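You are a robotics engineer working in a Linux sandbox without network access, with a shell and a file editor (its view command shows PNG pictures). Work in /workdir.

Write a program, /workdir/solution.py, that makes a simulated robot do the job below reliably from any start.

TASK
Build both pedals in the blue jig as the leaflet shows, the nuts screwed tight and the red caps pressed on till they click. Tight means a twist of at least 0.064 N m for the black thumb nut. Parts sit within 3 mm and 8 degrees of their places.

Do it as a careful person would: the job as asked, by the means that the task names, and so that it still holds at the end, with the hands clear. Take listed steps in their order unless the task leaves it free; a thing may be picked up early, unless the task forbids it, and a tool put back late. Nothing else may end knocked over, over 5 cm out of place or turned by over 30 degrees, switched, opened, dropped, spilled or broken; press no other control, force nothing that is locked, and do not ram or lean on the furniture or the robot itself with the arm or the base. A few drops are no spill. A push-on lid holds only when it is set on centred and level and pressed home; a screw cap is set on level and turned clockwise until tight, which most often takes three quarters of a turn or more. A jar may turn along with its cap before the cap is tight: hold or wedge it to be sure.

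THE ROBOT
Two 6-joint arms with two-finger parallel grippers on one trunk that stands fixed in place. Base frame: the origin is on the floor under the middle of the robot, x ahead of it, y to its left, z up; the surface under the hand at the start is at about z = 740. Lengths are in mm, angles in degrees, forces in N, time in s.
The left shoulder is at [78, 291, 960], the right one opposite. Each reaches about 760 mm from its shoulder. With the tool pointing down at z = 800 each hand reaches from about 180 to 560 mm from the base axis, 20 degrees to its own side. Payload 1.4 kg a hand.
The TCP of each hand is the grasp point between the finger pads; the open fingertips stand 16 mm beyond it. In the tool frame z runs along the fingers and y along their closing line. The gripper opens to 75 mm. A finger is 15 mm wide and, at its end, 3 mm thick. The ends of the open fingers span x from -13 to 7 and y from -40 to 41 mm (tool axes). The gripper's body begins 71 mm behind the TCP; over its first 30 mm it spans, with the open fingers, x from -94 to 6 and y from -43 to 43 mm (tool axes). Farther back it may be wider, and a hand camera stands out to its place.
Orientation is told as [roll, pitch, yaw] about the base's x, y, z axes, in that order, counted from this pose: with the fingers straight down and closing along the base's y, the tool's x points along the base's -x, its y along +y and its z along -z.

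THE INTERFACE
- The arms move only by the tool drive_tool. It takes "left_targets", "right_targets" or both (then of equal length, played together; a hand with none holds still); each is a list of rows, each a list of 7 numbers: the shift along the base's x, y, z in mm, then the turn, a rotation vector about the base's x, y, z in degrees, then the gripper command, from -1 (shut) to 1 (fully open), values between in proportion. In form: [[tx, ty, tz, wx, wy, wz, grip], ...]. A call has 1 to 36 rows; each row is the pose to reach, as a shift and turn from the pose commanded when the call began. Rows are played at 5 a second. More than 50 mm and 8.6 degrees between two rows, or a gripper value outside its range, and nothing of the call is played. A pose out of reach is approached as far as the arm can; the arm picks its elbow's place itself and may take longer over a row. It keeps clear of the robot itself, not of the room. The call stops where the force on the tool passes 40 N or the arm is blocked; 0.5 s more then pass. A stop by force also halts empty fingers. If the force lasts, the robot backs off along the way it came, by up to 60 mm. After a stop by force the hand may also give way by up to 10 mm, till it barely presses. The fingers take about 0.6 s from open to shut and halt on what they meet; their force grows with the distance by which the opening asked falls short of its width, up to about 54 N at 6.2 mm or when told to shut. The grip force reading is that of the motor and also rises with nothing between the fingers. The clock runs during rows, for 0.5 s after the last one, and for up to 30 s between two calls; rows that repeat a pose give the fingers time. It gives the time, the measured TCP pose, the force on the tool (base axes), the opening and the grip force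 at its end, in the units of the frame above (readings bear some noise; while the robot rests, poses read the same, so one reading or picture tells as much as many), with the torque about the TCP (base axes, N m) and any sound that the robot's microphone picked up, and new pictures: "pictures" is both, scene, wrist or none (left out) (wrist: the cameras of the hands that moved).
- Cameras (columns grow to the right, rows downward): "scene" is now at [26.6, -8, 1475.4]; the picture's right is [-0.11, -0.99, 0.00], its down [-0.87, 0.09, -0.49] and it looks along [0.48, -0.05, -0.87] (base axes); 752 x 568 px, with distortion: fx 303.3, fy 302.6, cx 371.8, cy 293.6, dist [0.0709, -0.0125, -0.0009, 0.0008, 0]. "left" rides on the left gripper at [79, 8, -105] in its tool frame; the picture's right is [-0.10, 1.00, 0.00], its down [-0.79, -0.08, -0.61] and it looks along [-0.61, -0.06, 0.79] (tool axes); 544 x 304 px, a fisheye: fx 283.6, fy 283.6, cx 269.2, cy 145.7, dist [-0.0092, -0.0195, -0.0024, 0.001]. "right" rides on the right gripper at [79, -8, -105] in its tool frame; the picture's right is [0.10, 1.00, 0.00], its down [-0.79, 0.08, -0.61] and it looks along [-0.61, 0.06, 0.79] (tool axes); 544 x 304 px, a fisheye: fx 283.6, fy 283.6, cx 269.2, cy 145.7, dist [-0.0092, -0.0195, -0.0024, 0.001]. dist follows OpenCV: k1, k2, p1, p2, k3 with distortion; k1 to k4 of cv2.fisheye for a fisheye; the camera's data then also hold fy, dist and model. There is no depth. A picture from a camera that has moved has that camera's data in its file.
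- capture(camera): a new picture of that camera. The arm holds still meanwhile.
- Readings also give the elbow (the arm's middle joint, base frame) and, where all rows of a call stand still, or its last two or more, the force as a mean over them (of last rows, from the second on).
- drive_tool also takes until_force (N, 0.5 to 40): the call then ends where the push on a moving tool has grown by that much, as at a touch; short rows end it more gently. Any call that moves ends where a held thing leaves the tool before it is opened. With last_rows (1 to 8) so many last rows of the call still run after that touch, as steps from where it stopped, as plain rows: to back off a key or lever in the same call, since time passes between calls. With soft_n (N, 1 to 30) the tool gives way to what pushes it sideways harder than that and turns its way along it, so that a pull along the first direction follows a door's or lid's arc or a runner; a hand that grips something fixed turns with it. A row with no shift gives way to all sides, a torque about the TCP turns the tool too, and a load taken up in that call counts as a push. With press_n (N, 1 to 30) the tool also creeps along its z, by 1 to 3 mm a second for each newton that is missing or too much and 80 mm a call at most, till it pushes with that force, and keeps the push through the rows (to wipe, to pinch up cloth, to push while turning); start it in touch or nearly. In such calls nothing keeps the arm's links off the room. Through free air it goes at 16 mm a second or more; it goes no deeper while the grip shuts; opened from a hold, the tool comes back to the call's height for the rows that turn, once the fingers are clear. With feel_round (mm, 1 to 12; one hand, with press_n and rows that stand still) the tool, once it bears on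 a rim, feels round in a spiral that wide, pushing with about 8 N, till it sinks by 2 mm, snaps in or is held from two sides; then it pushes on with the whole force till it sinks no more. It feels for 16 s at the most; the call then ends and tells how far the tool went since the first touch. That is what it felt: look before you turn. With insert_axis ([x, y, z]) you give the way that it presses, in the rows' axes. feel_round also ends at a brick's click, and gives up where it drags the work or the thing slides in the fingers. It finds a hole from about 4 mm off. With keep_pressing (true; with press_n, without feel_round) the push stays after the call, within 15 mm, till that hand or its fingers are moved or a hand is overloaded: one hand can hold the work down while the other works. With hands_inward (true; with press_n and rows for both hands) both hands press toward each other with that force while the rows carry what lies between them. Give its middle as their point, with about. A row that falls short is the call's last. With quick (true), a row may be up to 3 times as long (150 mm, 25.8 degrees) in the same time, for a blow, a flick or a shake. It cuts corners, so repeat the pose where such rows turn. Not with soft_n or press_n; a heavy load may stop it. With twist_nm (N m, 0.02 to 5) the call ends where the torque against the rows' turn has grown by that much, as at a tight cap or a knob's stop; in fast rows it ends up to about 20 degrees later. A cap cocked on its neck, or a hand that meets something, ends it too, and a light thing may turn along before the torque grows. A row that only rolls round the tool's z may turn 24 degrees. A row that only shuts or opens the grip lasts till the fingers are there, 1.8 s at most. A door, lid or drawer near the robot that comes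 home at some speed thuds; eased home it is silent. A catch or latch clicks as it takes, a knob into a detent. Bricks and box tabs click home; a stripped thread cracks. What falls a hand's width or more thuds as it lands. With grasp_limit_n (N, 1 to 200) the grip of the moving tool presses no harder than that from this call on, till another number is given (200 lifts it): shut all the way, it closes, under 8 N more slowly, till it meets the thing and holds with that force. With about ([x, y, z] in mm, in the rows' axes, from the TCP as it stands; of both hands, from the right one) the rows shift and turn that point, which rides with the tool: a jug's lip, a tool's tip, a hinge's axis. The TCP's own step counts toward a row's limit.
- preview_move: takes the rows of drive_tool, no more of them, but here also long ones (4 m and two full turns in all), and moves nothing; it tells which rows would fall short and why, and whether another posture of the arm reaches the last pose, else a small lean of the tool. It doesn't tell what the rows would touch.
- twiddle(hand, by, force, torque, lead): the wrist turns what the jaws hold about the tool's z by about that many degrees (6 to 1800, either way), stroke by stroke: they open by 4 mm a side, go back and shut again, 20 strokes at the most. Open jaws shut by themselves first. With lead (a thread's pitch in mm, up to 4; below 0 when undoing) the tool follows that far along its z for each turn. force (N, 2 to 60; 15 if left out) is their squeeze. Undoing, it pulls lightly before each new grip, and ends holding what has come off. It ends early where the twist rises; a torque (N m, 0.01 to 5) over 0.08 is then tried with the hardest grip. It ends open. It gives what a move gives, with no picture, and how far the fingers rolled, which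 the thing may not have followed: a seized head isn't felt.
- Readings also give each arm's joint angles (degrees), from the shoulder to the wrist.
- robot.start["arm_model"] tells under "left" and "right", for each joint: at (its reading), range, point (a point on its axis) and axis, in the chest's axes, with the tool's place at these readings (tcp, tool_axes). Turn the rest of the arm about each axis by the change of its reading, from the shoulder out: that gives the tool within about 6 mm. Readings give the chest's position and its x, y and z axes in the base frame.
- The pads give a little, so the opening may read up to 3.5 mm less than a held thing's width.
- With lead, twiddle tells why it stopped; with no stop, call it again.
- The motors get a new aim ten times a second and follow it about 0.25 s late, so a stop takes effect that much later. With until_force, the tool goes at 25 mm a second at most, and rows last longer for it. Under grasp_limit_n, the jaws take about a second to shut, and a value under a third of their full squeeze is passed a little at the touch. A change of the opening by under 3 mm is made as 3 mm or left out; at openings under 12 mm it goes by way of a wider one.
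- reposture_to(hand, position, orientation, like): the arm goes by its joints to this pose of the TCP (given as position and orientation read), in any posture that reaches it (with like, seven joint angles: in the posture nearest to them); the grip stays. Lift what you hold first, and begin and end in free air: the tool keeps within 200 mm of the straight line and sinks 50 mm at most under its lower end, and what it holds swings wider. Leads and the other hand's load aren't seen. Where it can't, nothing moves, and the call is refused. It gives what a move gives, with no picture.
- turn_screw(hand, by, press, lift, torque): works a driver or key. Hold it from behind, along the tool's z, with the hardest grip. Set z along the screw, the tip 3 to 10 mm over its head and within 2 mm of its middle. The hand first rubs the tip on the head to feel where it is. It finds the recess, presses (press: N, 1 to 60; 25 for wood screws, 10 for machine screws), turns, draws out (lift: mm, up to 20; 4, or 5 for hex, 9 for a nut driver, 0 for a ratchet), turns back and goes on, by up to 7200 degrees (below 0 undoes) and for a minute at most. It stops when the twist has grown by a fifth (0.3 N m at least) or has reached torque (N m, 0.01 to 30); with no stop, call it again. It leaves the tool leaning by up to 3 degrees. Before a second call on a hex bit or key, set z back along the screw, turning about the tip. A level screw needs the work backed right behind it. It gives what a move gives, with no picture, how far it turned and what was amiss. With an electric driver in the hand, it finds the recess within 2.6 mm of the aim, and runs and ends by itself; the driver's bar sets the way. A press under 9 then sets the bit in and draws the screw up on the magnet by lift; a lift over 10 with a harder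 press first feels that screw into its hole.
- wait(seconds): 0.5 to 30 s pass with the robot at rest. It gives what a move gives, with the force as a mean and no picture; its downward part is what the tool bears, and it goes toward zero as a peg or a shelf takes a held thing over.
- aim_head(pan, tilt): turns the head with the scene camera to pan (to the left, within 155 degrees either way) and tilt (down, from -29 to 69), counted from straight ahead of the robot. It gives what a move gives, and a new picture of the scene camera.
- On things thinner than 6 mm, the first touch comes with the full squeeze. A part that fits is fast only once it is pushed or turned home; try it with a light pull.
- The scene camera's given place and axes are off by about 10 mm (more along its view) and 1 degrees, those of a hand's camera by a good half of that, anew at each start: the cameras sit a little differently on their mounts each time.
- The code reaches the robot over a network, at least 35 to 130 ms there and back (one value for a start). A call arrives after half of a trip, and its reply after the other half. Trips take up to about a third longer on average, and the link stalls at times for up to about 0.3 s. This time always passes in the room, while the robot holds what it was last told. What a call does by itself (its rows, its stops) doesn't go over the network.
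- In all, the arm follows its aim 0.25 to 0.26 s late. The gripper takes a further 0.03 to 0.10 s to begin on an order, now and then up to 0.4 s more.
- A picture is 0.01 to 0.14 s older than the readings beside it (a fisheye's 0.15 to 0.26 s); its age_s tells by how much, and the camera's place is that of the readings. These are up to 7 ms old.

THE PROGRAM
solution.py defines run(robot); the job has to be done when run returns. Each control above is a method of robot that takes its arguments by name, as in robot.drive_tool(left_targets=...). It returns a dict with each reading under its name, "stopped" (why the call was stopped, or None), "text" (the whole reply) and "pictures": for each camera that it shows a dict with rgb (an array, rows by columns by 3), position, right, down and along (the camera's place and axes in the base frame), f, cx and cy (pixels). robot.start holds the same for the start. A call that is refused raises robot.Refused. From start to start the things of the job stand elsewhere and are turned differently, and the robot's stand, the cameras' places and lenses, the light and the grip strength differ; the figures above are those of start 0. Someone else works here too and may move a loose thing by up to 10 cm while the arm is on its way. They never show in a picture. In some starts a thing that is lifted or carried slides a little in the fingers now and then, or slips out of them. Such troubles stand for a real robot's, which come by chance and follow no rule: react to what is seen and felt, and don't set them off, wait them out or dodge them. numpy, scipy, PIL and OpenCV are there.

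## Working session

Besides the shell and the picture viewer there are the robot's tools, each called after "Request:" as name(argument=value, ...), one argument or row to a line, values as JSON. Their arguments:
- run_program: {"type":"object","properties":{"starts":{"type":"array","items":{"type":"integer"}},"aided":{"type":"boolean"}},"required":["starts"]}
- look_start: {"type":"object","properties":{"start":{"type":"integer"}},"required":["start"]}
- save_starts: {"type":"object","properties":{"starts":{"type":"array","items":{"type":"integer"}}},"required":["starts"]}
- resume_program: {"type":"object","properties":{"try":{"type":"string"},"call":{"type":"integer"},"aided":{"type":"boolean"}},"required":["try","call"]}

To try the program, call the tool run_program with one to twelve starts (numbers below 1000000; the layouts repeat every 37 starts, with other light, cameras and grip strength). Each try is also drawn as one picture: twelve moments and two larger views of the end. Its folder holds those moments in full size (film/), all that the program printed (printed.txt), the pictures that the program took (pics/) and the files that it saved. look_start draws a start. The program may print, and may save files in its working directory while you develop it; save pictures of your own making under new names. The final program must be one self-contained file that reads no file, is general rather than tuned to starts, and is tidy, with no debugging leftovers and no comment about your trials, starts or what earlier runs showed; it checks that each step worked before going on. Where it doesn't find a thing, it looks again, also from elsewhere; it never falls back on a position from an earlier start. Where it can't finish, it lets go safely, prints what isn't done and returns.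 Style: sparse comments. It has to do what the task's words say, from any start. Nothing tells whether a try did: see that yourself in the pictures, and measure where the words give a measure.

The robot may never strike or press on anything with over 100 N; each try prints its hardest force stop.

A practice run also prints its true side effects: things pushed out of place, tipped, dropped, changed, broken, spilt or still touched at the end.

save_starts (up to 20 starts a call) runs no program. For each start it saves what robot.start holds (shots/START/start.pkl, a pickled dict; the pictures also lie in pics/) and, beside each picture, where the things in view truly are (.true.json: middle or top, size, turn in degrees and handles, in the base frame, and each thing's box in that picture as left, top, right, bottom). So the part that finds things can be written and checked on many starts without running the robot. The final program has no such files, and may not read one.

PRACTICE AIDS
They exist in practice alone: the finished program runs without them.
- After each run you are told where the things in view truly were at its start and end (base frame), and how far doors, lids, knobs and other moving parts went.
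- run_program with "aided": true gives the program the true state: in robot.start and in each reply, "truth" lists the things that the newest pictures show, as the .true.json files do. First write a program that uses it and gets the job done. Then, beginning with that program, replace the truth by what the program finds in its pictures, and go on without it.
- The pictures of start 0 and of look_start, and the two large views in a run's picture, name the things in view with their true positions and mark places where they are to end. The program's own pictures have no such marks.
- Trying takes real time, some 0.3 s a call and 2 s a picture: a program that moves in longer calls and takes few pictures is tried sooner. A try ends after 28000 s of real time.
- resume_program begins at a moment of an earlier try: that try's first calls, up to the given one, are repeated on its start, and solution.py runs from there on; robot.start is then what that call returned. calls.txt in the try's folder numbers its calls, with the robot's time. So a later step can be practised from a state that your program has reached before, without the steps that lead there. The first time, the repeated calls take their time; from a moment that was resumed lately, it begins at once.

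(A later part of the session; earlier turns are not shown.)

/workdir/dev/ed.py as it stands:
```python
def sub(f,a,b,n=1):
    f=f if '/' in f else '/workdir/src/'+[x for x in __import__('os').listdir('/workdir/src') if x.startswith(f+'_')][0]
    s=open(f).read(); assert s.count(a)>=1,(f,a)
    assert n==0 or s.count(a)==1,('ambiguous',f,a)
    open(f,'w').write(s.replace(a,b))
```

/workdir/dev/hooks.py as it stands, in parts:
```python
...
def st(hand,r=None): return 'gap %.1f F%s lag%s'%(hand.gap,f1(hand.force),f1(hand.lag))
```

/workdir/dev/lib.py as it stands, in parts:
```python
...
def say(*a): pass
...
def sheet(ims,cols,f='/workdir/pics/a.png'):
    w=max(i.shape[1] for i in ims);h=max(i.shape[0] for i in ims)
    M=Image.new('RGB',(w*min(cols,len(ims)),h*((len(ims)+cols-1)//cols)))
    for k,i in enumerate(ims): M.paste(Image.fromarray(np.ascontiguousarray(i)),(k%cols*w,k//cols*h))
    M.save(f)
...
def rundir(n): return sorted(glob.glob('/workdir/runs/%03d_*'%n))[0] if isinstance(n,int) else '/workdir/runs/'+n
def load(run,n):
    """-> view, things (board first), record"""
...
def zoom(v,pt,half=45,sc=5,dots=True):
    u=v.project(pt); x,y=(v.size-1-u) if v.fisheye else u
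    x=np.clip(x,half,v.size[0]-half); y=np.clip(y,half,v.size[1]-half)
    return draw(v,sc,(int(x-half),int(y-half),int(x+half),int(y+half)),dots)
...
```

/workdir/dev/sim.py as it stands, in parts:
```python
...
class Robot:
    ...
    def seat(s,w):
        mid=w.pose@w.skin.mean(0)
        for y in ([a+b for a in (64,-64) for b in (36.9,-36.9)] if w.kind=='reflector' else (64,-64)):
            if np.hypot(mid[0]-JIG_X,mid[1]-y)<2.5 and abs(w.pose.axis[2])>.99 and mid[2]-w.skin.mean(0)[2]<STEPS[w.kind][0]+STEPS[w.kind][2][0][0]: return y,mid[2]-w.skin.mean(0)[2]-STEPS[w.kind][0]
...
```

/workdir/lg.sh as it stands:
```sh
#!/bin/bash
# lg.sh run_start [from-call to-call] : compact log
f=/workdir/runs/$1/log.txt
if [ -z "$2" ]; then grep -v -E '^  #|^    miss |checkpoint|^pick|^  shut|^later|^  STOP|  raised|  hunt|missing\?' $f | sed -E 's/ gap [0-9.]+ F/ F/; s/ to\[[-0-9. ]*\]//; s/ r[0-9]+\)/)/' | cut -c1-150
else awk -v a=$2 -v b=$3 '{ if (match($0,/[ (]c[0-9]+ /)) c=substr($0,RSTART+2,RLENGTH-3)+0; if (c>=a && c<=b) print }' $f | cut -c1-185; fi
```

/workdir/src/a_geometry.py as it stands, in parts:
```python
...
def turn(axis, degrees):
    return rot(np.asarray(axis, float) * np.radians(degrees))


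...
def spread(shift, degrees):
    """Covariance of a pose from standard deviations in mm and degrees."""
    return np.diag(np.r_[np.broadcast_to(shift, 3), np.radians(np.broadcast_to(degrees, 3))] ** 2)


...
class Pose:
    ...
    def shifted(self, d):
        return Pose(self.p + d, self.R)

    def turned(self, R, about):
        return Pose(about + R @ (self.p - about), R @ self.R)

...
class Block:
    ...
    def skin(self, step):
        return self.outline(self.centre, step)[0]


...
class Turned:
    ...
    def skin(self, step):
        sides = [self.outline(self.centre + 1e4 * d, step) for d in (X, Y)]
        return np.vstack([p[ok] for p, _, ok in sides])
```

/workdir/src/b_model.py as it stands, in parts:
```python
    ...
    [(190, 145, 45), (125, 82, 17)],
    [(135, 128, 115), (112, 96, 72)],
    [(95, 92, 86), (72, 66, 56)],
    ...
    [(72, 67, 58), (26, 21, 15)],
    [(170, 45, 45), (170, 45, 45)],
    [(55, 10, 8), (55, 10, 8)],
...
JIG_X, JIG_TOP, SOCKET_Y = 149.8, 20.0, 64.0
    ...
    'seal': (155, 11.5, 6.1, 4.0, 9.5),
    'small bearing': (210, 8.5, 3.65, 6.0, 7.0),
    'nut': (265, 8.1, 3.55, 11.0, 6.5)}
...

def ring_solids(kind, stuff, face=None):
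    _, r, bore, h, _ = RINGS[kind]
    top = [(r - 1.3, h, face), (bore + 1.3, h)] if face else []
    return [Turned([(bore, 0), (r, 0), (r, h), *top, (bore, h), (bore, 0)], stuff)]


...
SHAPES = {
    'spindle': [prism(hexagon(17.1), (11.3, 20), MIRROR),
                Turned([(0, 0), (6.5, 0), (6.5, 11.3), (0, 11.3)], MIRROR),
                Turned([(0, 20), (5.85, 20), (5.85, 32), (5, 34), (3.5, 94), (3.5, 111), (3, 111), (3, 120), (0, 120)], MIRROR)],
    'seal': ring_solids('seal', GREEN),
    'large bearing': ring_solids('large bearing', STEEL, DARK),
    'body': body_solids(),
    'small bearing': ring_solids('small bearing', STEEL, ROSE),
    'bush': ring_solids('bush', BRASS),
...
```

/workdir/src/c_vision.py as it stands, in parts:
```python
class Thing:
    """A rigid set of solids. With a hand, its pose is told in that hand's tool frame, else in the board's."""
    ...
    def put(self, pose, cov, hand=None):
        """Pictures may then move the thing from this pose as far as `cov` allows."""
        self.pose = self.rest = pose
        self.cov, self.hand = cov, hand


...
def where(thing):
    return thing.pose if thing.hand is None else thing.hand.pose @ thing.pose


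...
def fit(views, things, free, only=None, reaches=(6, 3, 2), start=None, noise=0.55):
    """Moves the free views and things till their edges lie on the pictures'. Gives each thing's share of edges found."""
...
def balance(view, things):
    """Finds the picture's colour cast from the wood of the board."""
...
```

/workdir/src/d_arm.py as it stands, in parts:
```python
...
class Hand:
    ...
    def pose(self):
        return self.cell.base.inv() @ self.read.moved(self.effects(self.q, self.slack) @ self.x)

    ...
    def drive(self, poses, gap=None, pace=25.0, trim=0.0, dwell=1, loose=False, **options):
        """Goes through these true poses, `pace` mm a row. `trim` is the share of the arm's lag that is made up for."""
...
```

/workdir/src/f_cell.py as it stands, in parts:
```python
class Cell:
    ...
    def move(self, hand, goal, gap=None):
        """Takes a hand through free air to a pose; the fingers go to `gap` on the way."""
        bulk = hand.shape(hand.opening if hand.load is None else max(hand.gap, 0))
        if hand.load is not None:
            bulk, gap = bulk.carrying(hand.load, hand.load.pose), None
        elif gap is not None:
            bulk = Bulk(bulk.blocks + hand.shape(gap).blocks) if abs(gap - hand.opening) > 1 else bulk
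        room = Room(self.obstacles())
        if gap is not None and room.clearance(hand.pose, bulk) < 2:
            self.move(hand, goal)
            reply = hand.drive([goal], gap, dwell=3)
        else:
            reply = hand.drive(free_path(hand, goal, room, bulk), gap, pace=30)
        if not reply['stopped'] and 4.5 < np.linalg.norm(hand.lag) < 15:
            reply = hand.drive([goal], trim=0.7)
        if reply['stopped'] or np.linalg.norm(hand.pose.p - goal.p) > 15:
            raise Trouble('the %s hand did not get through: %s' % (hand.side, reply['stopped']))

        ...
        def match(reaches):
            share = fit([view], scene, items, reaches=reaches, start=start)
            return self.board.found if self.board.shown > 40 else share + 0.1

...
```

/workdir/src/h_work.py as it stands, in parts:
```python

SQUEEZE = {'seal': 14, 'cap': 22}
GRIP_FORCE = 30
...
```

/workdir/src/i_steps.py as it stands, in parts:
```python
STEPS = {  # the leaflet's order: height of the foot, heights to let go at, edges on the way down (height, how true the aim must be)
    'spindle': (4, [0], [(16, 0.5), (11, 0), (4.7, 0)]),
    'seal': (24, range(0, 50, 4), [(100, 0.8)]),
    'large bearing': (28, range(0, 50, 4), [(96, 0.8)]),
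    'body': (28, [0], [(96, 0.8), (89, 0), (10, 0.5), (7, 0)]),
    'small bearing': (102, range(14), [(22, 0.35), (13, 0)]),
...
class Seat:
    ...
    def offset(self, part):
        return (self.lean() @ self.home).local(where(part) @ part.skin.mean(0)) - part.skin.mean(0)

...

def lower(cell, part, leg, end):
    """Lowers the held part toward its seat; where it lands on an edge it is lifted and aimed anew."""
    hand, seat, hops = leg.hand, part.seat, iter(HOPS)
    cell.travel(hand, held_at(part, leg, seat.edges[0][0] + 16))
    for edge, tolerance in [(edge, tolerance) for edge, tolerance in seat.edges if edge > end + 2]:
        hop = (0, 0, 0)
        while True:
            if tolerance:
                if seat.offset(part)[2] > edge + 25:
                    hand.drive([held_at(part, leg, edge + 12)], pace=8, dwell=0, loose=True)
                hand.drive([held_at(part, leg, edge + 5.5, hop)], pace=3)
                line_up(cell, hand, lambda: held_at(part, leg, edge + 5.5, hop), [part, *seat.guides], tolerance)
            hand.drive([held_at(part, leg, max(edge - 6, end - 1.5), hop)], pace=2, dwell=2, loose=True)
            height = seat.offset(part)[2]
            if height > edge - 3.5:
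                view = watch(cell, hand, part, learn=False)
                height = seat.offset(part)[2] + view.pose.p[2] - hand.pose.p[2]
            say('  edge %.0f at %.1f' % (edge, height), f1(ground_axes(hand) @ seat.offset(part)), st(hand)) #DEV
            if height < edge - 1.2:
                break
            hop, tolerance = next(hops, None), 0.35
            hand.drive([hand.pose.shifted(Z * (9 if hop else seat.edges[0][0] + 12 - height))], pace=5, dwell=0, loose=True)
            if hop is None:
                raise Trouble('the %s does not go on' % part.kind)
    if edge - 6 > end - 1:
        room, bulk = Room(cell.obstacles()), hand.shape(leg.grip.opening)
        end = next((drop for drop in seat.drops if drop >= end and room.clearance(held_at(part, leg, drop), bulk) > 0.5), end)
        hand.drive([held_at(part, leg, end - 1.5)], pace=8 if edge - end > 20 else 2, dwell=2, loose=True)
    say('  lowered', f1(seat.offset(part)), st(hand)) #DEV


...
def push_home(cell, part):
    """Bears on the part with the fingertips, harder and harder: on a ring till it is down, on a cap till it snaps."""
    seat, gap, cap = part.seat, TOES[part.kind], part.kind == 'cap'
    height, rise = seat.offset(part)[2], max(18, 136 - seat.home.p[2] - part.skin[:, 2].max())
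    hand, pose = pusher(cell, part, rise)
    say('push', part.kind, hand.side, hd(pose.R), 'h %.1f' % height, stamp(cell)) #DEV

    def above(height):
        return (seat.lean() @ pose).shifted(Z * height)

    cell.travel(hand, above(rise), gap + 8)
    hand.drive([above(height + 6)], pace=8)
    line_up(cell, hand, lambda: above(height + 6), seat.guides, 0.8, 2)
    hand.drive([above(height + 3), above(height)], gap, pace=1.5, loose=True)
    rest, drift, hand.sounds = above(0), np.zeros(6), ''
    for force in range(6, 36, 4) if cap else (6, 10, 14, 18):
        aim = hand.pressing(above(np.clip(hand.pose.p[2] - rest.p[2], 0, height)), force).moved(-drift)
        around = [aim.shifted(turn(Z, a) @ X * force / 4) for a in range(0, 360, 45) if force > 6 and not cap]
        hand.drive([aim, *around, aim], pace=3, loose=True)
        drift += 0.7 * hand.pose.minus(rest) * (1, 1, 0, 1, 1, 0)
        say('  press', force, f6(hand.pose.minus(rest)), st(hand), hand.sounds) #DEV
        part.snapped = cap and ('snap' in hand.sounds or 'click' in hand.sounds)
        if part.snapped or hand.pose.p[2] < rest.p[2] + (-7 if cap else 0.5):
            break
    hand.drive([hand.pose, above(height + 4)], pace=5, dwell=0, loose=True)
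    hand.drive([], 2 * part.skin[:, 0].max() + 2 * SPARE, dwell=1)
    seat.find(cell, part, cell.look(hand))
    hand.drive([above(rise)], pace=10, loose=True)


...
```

```bash
cd /workdir && export OMP_NUM_THREADS=1 && grep -E -B2 'in seat' runs/020_start4/log.txt | cut -c1-150 | head -20; ./lg.sh 020_start4 84 101;  cat > t15.py <<'E'
exec(open('/workdir/dev/lib.py').read())
ims=[]
for n in (16,22,27,31,32,33,34,44,45):
    v,T,r=load('020_start4',n)
    ims.append(zoom(v,np.array([149.8,-64,50.]),90,2,False)); print(n,r['call'])
sheet(ims,3)
E
python3 t15.py
```

```text
  lowered [-0.4 0.3 0.3] gap 7.8 F[3.2 2.4 4.0] lag[-0.2 -0.2 1.7]
  #18 c51 r 1020 0.88 e[0.1 -0.3 0.3][0.0 0.0 -0.0]
  in seat spindle [-0.7 -0.0 0.6] 0.91 76 True
--
  lowered [0.2 0.6 7.7] gap 22.3 F[-2.1 -1.2 2.0] lag[-0.4 0.9 1.0]
  #23 c66 r 1079 0.80 e[0.0 -0.7 -0.4][0.0 -0.0 0.0]
  in seat seal [-0.1 -0.2 -0.1] 0.32 118 True
--
  lowered [0.3 0.6 15.8] gap 19.7 F[0.5 0.1 -0.1] lag[-0.3 1.0 1.3]
  #28 c81 r 1129 0.87 e[-0.0 0.1 0.3][-0.1 0.0 -0.0]
  in seat large bearing [-0.1 0.1 0.3] 0.61 82 True
--
  #44 c212 r 1084 0.85 e[-0.4 1.4 0.8][0.2 -0.0 0.2]
    missing? body [149.8 -64.0 28.0] 424 0.07 1
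  in seat body [-0.0 0.0 0.0] 0.30 169 False
  #45 c216 r 657 0.74 e[0.1 -0.9 -1.1][-0.2 -0.0 -0.2]
  in seat body [0.7 -0.9 9.3] 0.33 241 True
--
  #63 c352 r 866 0.76 e[1.1 0.5 0.9][-0.1 -0.2 0.0]
    missing? body [149.6 -63.8 28.0] 347 0.07 1
  #29 c84 r 1013 0.76 e[-0.4 0.9 -0.5][0.3 -0.1 -0.0] | body 341 0.65 d[-0.4 0.7 -0.7][0.3 0.4 0.3]
  #30 c86 r 1010 0.78 e[0.1 0.0 0.2][0.1 -0.2 -0.1] | body 392 0.58 d[0.1 -0.2 0.1][-0.1 -0.0 0.0]
    miss -0.3 0.1 1.9 [-0.1 -0.3 -0.2] gap 34.9 F[-0.5 0.3 0.8] lag[-0.3 -0.3 1.5]
  shut gap 25.4 F[-0.4 -0.6 -0.9] lag[-0.2 0.2 0.5]
  #31 c89 r 954 0.84 e[-0.4 -0.1 -0.8][0.1 -0.0 -0.0] | body 393 0.60 d[0.4 -0.2 -0.6][0.1 0.2 0.0]
  #32 c92 r 931 0.90 e[0.0 -0.5 -1.3][-0.1 0.0 -0.1] | body 401 0.66 d[-0.0 0.0 0.1][-0.0 -0.0 -0.0] | spindle 18 1.00 d[0.0 0.1 0.0][0.1 -0.0 0.0]
    miss -1.0 0.0 -1.7 [-0.4 0.6 -0.1] gap 25.4 F[-3.8 -2.5 -2.8] lag[-0.8 -0.3 -0.4]
  edge 96 at 88.5 [-2.2 0.7] gap 25.4 F[1.8 1.3 -0.9] lag[-1.3 -0.9 -1.6]
  edge 89 at 82.0 [-1.9 0.7] gap 25.4 F[1.5 0.8 -0.3] lag[-1.3 -0.5 -0.9]
  lowered [-1.1 -0.8 18.4] gap 25.4 F[-0.5 -0.2 0.1] lag[-1.1 -0.1 -0.3]
== checkpoint (c95 t214 r253) {'drive_tool': 153, 'aim_head': 2, 'capture': 59}
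  #33 c98 r 1047 0.87 e[0.0 -0.4 -0.9][0.1 0.1 -0.1] | body 388 0.60 d[0.0 -0.0 -0.1][0.0 -0.0 -0.1] | spindle 16 0.24 d[0.0 0.0 0.0][0.0 0.1 -0.0]
       []
TRIAL body feel4 OK [-0.4 0.2] 5.5 [3.6] t18 gap 25.4 F[0.9 0.6 10.4] lag[0.0 0.0 0.0] (c101 t238 r314)
TRIAL body direct [0.2 0.2] 3.4
TRIAL body direct [0.7 0.1] 3.6
TRIAL body direct [0.7 0.1] 4.0
16 44
22 62
27 77
31 89
32 92
33 98
34 110
44 212
45 216
```

View /workdir/pics/a.png

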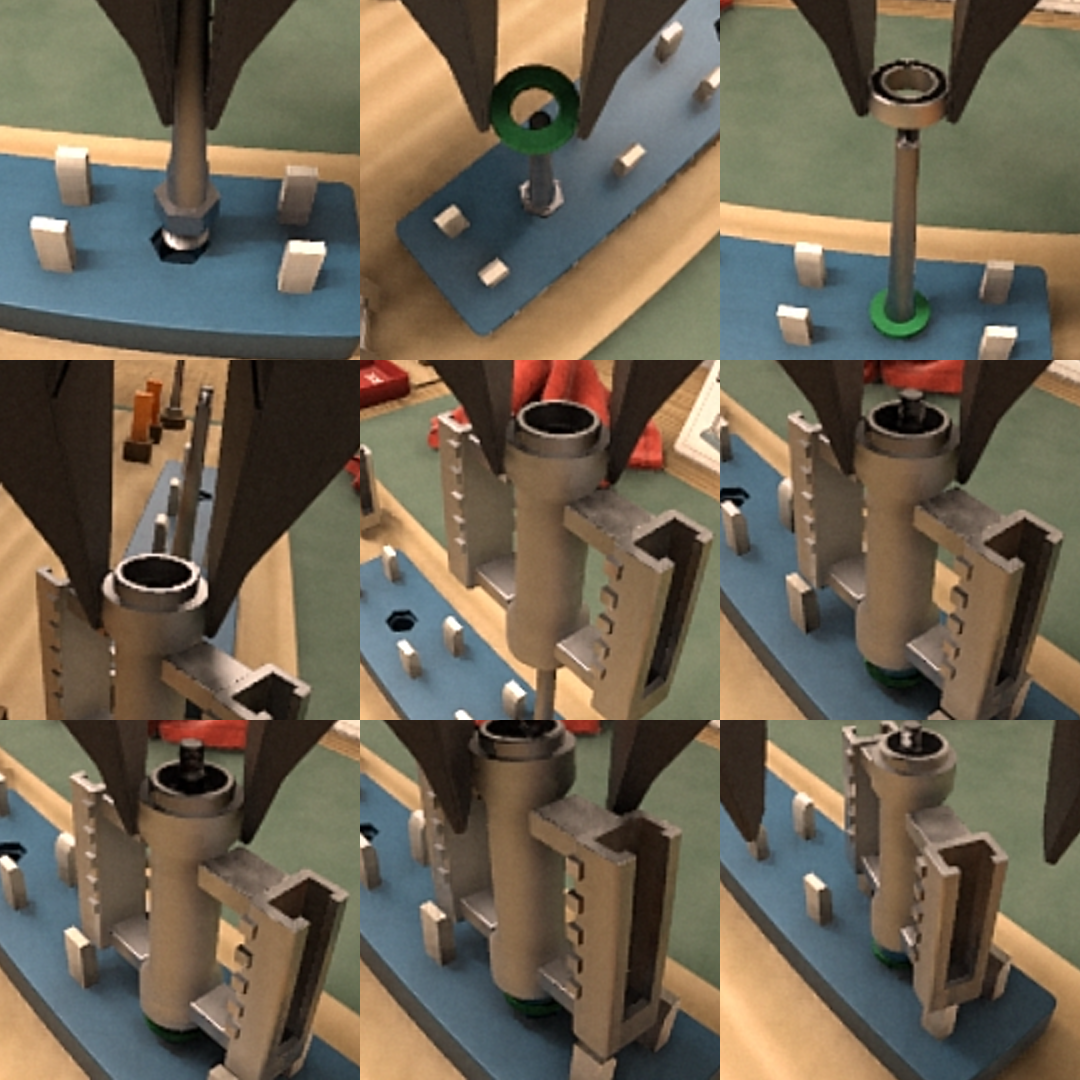

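```bash
cd /workdir && export OMP_NUM_THREADS=1 && cat > e1.py <<'E'
exec(open('/workdir/dev/ed.py').read())
sub('b',"[(170, 45, 45), (170, 45, 45)],","[(78, 18, 16), (78, 18, 16)],")
sub('b',"[(135, 128, 115), (112, 96, 72)],","[(160, 151, 140), (112, 96, 72)],")
sub('b',"top = [(r - 1.3, h, face), (bore + 1.3, h)] if face else []","top = [(r - rim, h, face), (bore + 1.3, h)] if face else []")
sub('b',"def ring_solids(kind, stuff, face=None):","def ring_solids(kind, stuff, face=None, rim=1.3):")
sub('b',"ring_solids('small bearing', STEEL, ROSE)","ring_solids('small bearing', STEEL, ROSE, 0.9)")
sub('f',"4.5 < np.linalg.norm(hand.lag) < 15","4.5 < np.linalg.norm(hand.lag) < 40")
sub('h',"SQUEEZE = {'seal': 14, 'cap': 22}","SQUEEZE = {'seal': 14, 'cap': 22, 'body': 42}")
sub('i',"""def lower(cell""",'''def work_in(hand, part, level):
    """By turns taps and rocks the held part on the edge that it stands on, till it has sunk to this level."""
    start, foot = hand.pose, where(part).p
    for k in range(6):
        if part.seat.offset(part)[2] < level:
            break
        if k % 2:
            poses = [start.turned(turn(turn(Z, 45 * i) @ X, 1.8 + k / 4), foot).shifted(-Z * 5) for i in range(12)]
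        else:
            poses = [start.shifted(turn(Z, 55 * i) @ X * (0.8 + i / 8) - Z * depth) for i in range(3 * k, 3 * k + 6) for depth in (-1, 5.5)]
        hand.drive(poses + [start.shifted(-Z * 4.5)], dwell=0, loose=True)
        say('  work in', k, '%.1f' % part.seat.offset(part)[2], st(hand)) #DEV


def lower(cell''')
sub('i',"for edge, tolerance in [(edge, tolerance) for edge, tolerance in seat.edges if edge > end + 2]:\n        hop = (0, 0, 0)",
"for edge, tolerance in [(edge, tolerance) for edge, tolerance in seat.edges if edge > end]:\n        hop, inner = (0, 0, 0), not tolerance")
sub('i',"""            height = seat.offset(part)[2]
            if height > edge - 3.5:""","""            if inner:
                work_in(hand, part, max(edge - 3.2, end - 0.2))
            height = seat.offset(part)[2]
            if edge < end + 2:
                break
            if height > edge - 3.2:""")
sub('i',"""    if edge - 6 > end - 1:
        room""","""    if seat.offset(part)[2] > end:
        room""")
sub('i',"hand.drive([above(height + 3), above(height)], gap, pace=1.5, loose=True)","hand.drive([above(height + 3)] * 5 + [above(height)], gap, pace=1.5, loose=True)")
E
python3 e1.py; cat > t16.py <<'E'
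exec(open('/workdir/dev/lib.py').read())
import re
order=list(STEPS)
def scan(v,T,kind,y):
    home=Pose((JIG_X,y,STEPS[kind][0])); t=Thing(kind,SHAPES[kind]); out=[]
    for h in np.arange(5.5 if kind=='nut' else 0,STEPS[kind][2][0][0]+3 if kind not in('seal','large bearing','body') else 16,2.5):
        t.put(home.shifted(Z*h),spread((.4,.4,1.5),2)); fit([v],T+[t],[t],only=[t],reaches=(4,2,2))
        if t.pose.p[2]-home.p[2]>-1.8: out.append((t.found*min(1,t.shown/8),t.pose.p[2]-home.p[2],t.shown))
    return max(out,default=(0,0,0))
res={}
for run in sys.argv[1:]:
    L=open(rundir(run)+'/log.txt').read().split('\n')
    for i,l in enumerate(L):
        m=re.match(r'  in seat (.*?) \[(.*?)\] (\S+) (\d+) (\w+)',l)
        if not m: continue
        n=int(next(re.match(r'  #(\d+)',x) for x in L[i::-1] if x.startswith('  #')).group(1)); kind=m.group(1)
        v,T,r=load(run,n); balance(v,T)
        mine=[t for t in T if t.kind==kind and abs(t.pose.p[0]-JIG_X)<8 and abs(t.pose.p[1])<110]
        tgt=[x for x in L[i::-1] if x.startswith('route '+kind)][0]; y=float(re.findall(r'to\[\S+ (\S+)\]',tgt)[-1])
        T=[t for t in T if not(t in mine and abs(t.pose.p[1]-y)<5)]
        s=scan(v,T,kind,y); nxt=''
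        k=order.index(kind)
        if kind in('spindle','seal','body','small bearing','bush') and s[0]>.3 and s[1]<1.8:
            t=Thing(kind,SHAPES[kind],Pose((JIG_X,y,STEPS[kind][0]))); nxt=order[k+1]; q=scan(v,T+[t],nxt,y); res.setdefault(nxt+' ABSENT',[]).append('%.2f@%.0f'%q[:2])
        res.setdefault(kind,[]).append('%.2f@%.0f(%s#%d)'%(s[0],s[1],run[2:].replace('_start','s'),n) if s[0]<.5 else '%.2f@%.0f'%s[:2])
for k in sorted(res): print(k,*sorted(res[k]))
E
python3 t16.py 019_start0 019_start4 019_start19 019_start1 020_start1 020_start13 020_start19 020_start4
```

```text
body 0.15@11(0s4#63) 0.15@7(0s4#44) 0.33@9(0s4#45) 0.51@0 0.51@1 0.53@0 0.53@0 0.53@1 0.59@-0 0.60@-0 0.61@1 0.63@0 0.64@0
bush 0.11@4(0s13#61) 0.19@1(9s4#186) 0.37@0(9s0#252) 0.44@0(9s0#192) 0.52@0 0.67@-1
bush ABSENT 0.00@-0 0.00@18 0.00@18 0.00@18 0.00@2 0.00@5 0.02@15 0.02@18
cap 0.41@2(0s19#94) 0.63@0 0.64@0 0.77@1 0.85@1 0.86@-1 0.94@-0 0.98@-0
large bearing 0.52@-0 0.55@1 0.57@0 0.61@0 0.61@0 0.63@0 0.64@0 0.65@0 0.65@1 0.67@-0 0.71@-0 0.73@-0
large bearing ABSENT 0.00@15 0.00@2 0.00@5 0.04@15 0.05@14 0.06@16 0.07@11 0.08@9 0.10@11 0.10@13 0.10@14 0.12@10
nut 0.78@6 0.85@6 0.86@6 0.88@6
nut ABSENT 0.03@5 0.10@9 0.12@9 0.15@6
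reflector 0.15@0(9s0#351) 0.16@0(9s4#256) 0.18@2(9s4#278) 0.21@-0(9s0#332) 0.25@2(9s4#263) 0.26@-0(9s0#337) 0.27@-0(9s4#271) 0.38@0(9s0#345) 0.66@1 0.69@-0 0.71@-0 0.97@0
seal 0.17@9(9s1#37) 0.24@1(0s1#23) 0.31@0(0s19#21) 0.32@-0(0s4#23) 0.39@9(9s1#32) 0.51@1 0.53@7 0.57@-0 0.61@1 0.62@-1 0.65@1 0.67@-0 0.70@8 0.71@-0 0.85@-0 0.85@0 0.88@-0
seal ABSENT 0.00@-0 0.00@-0 0.00@-0 0.00@0 0.01@10 0.01@12 0.01@12 0.01@14 0.01@15 0.02@13 0.02@13
small bearing 0.13@17(9s19#118) 0.15@5(9s19#113) 0.15@8(9s19#116) 0.15@8(9s19#120) 0.15@8(9s19#123) 0.21@15(9s19#114) 0.25@6(9s19#112) 0.38@5(0s19#71) 0.42@6(9s0#160) 0.46@0(9s19#90) 0.52@5 0.53@0 0.57@1 0.58@-0 0.60@5 0.63@0 0.65@5 0.75@-0 0.78@5 0.80@1 0.88@5 0.91@-0
small bearing ABSENT 0.08@12 0.08@13 0.13@23 0.13@23 0.14@6 0.19@4 0.21@6 0.27@6 0.40@21 0.41@22
spindle 0.79@2 0.80@-0 0.83@0 0.84@1 0.86@0 0.89@0 0.89@1 0.91@1 0.92@1 0.93@0 0.94@0 0.94@0
```

```bash
cd /workdir && export OMP_NUM_THREADS=1 && cat > t15.py <<'E'
exec(open('/workdir/dev/lib.py').read())
ims=[]
for run,n,kind in [('019_start1',37,'seal'),('020_start1',23,'seal'),('020_start19',21,'seal'),('020_start4',23,'seal'),('020_start13',61,'bush'),('019_start4',186,'bush'),('019_start0',252,'bush'),('019_start4',256,'reflector'),('019_start0',351,'reflector'),('019_start4',278,'reflector')]:
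    v,T,r=load(run,n); balance(v,T)
    ys=[a+b for a in(64,-64) for b in((0,) if kind!='reflector' else (36.9,-36.9))]
    y=min(ys,key=lambda y:abs(y-(v.pose@(0,0,10))[1]))
    T=[t for t in T if not(t.kind==kind and np.hypot(t.pose.p[0]-JIG_X,t.pose.p[1]-y)<8)]
    for b in T:
        if b.kind=='body' and kind=='reflector': b.solids=[s for s in b.solids if s.seen]
    t=Thing(kind,SHAPES[kind],Pose((JIG_X,y,STEPS[kind][0])),spread((.4,.4,1.5),2))
    fit([v],T+[t],[t],only=[t],reaches=(4,2,2)); c=t.pose@(0,0,t.skin[:,2].max()-3)
    ims.append(zoom(v,c,32,4,False)); ims.append(zoom(v,c,32,4,True)); print(n,t.shown,t.found)
sheet(ims,4)
E
python3 t15.py
```

```text
37 52 0.0
23 51 0.2415198924873092
21 51 0.3052428040724717
23 47 0.32272308225821367
61 19 0.3157894736842105
186 22 0.13478655414481477
252 29 0.35506945801414946
256 24 0.3039236880667712
351 28 0.18423389605989707
278 21 0.26401541308977994
```

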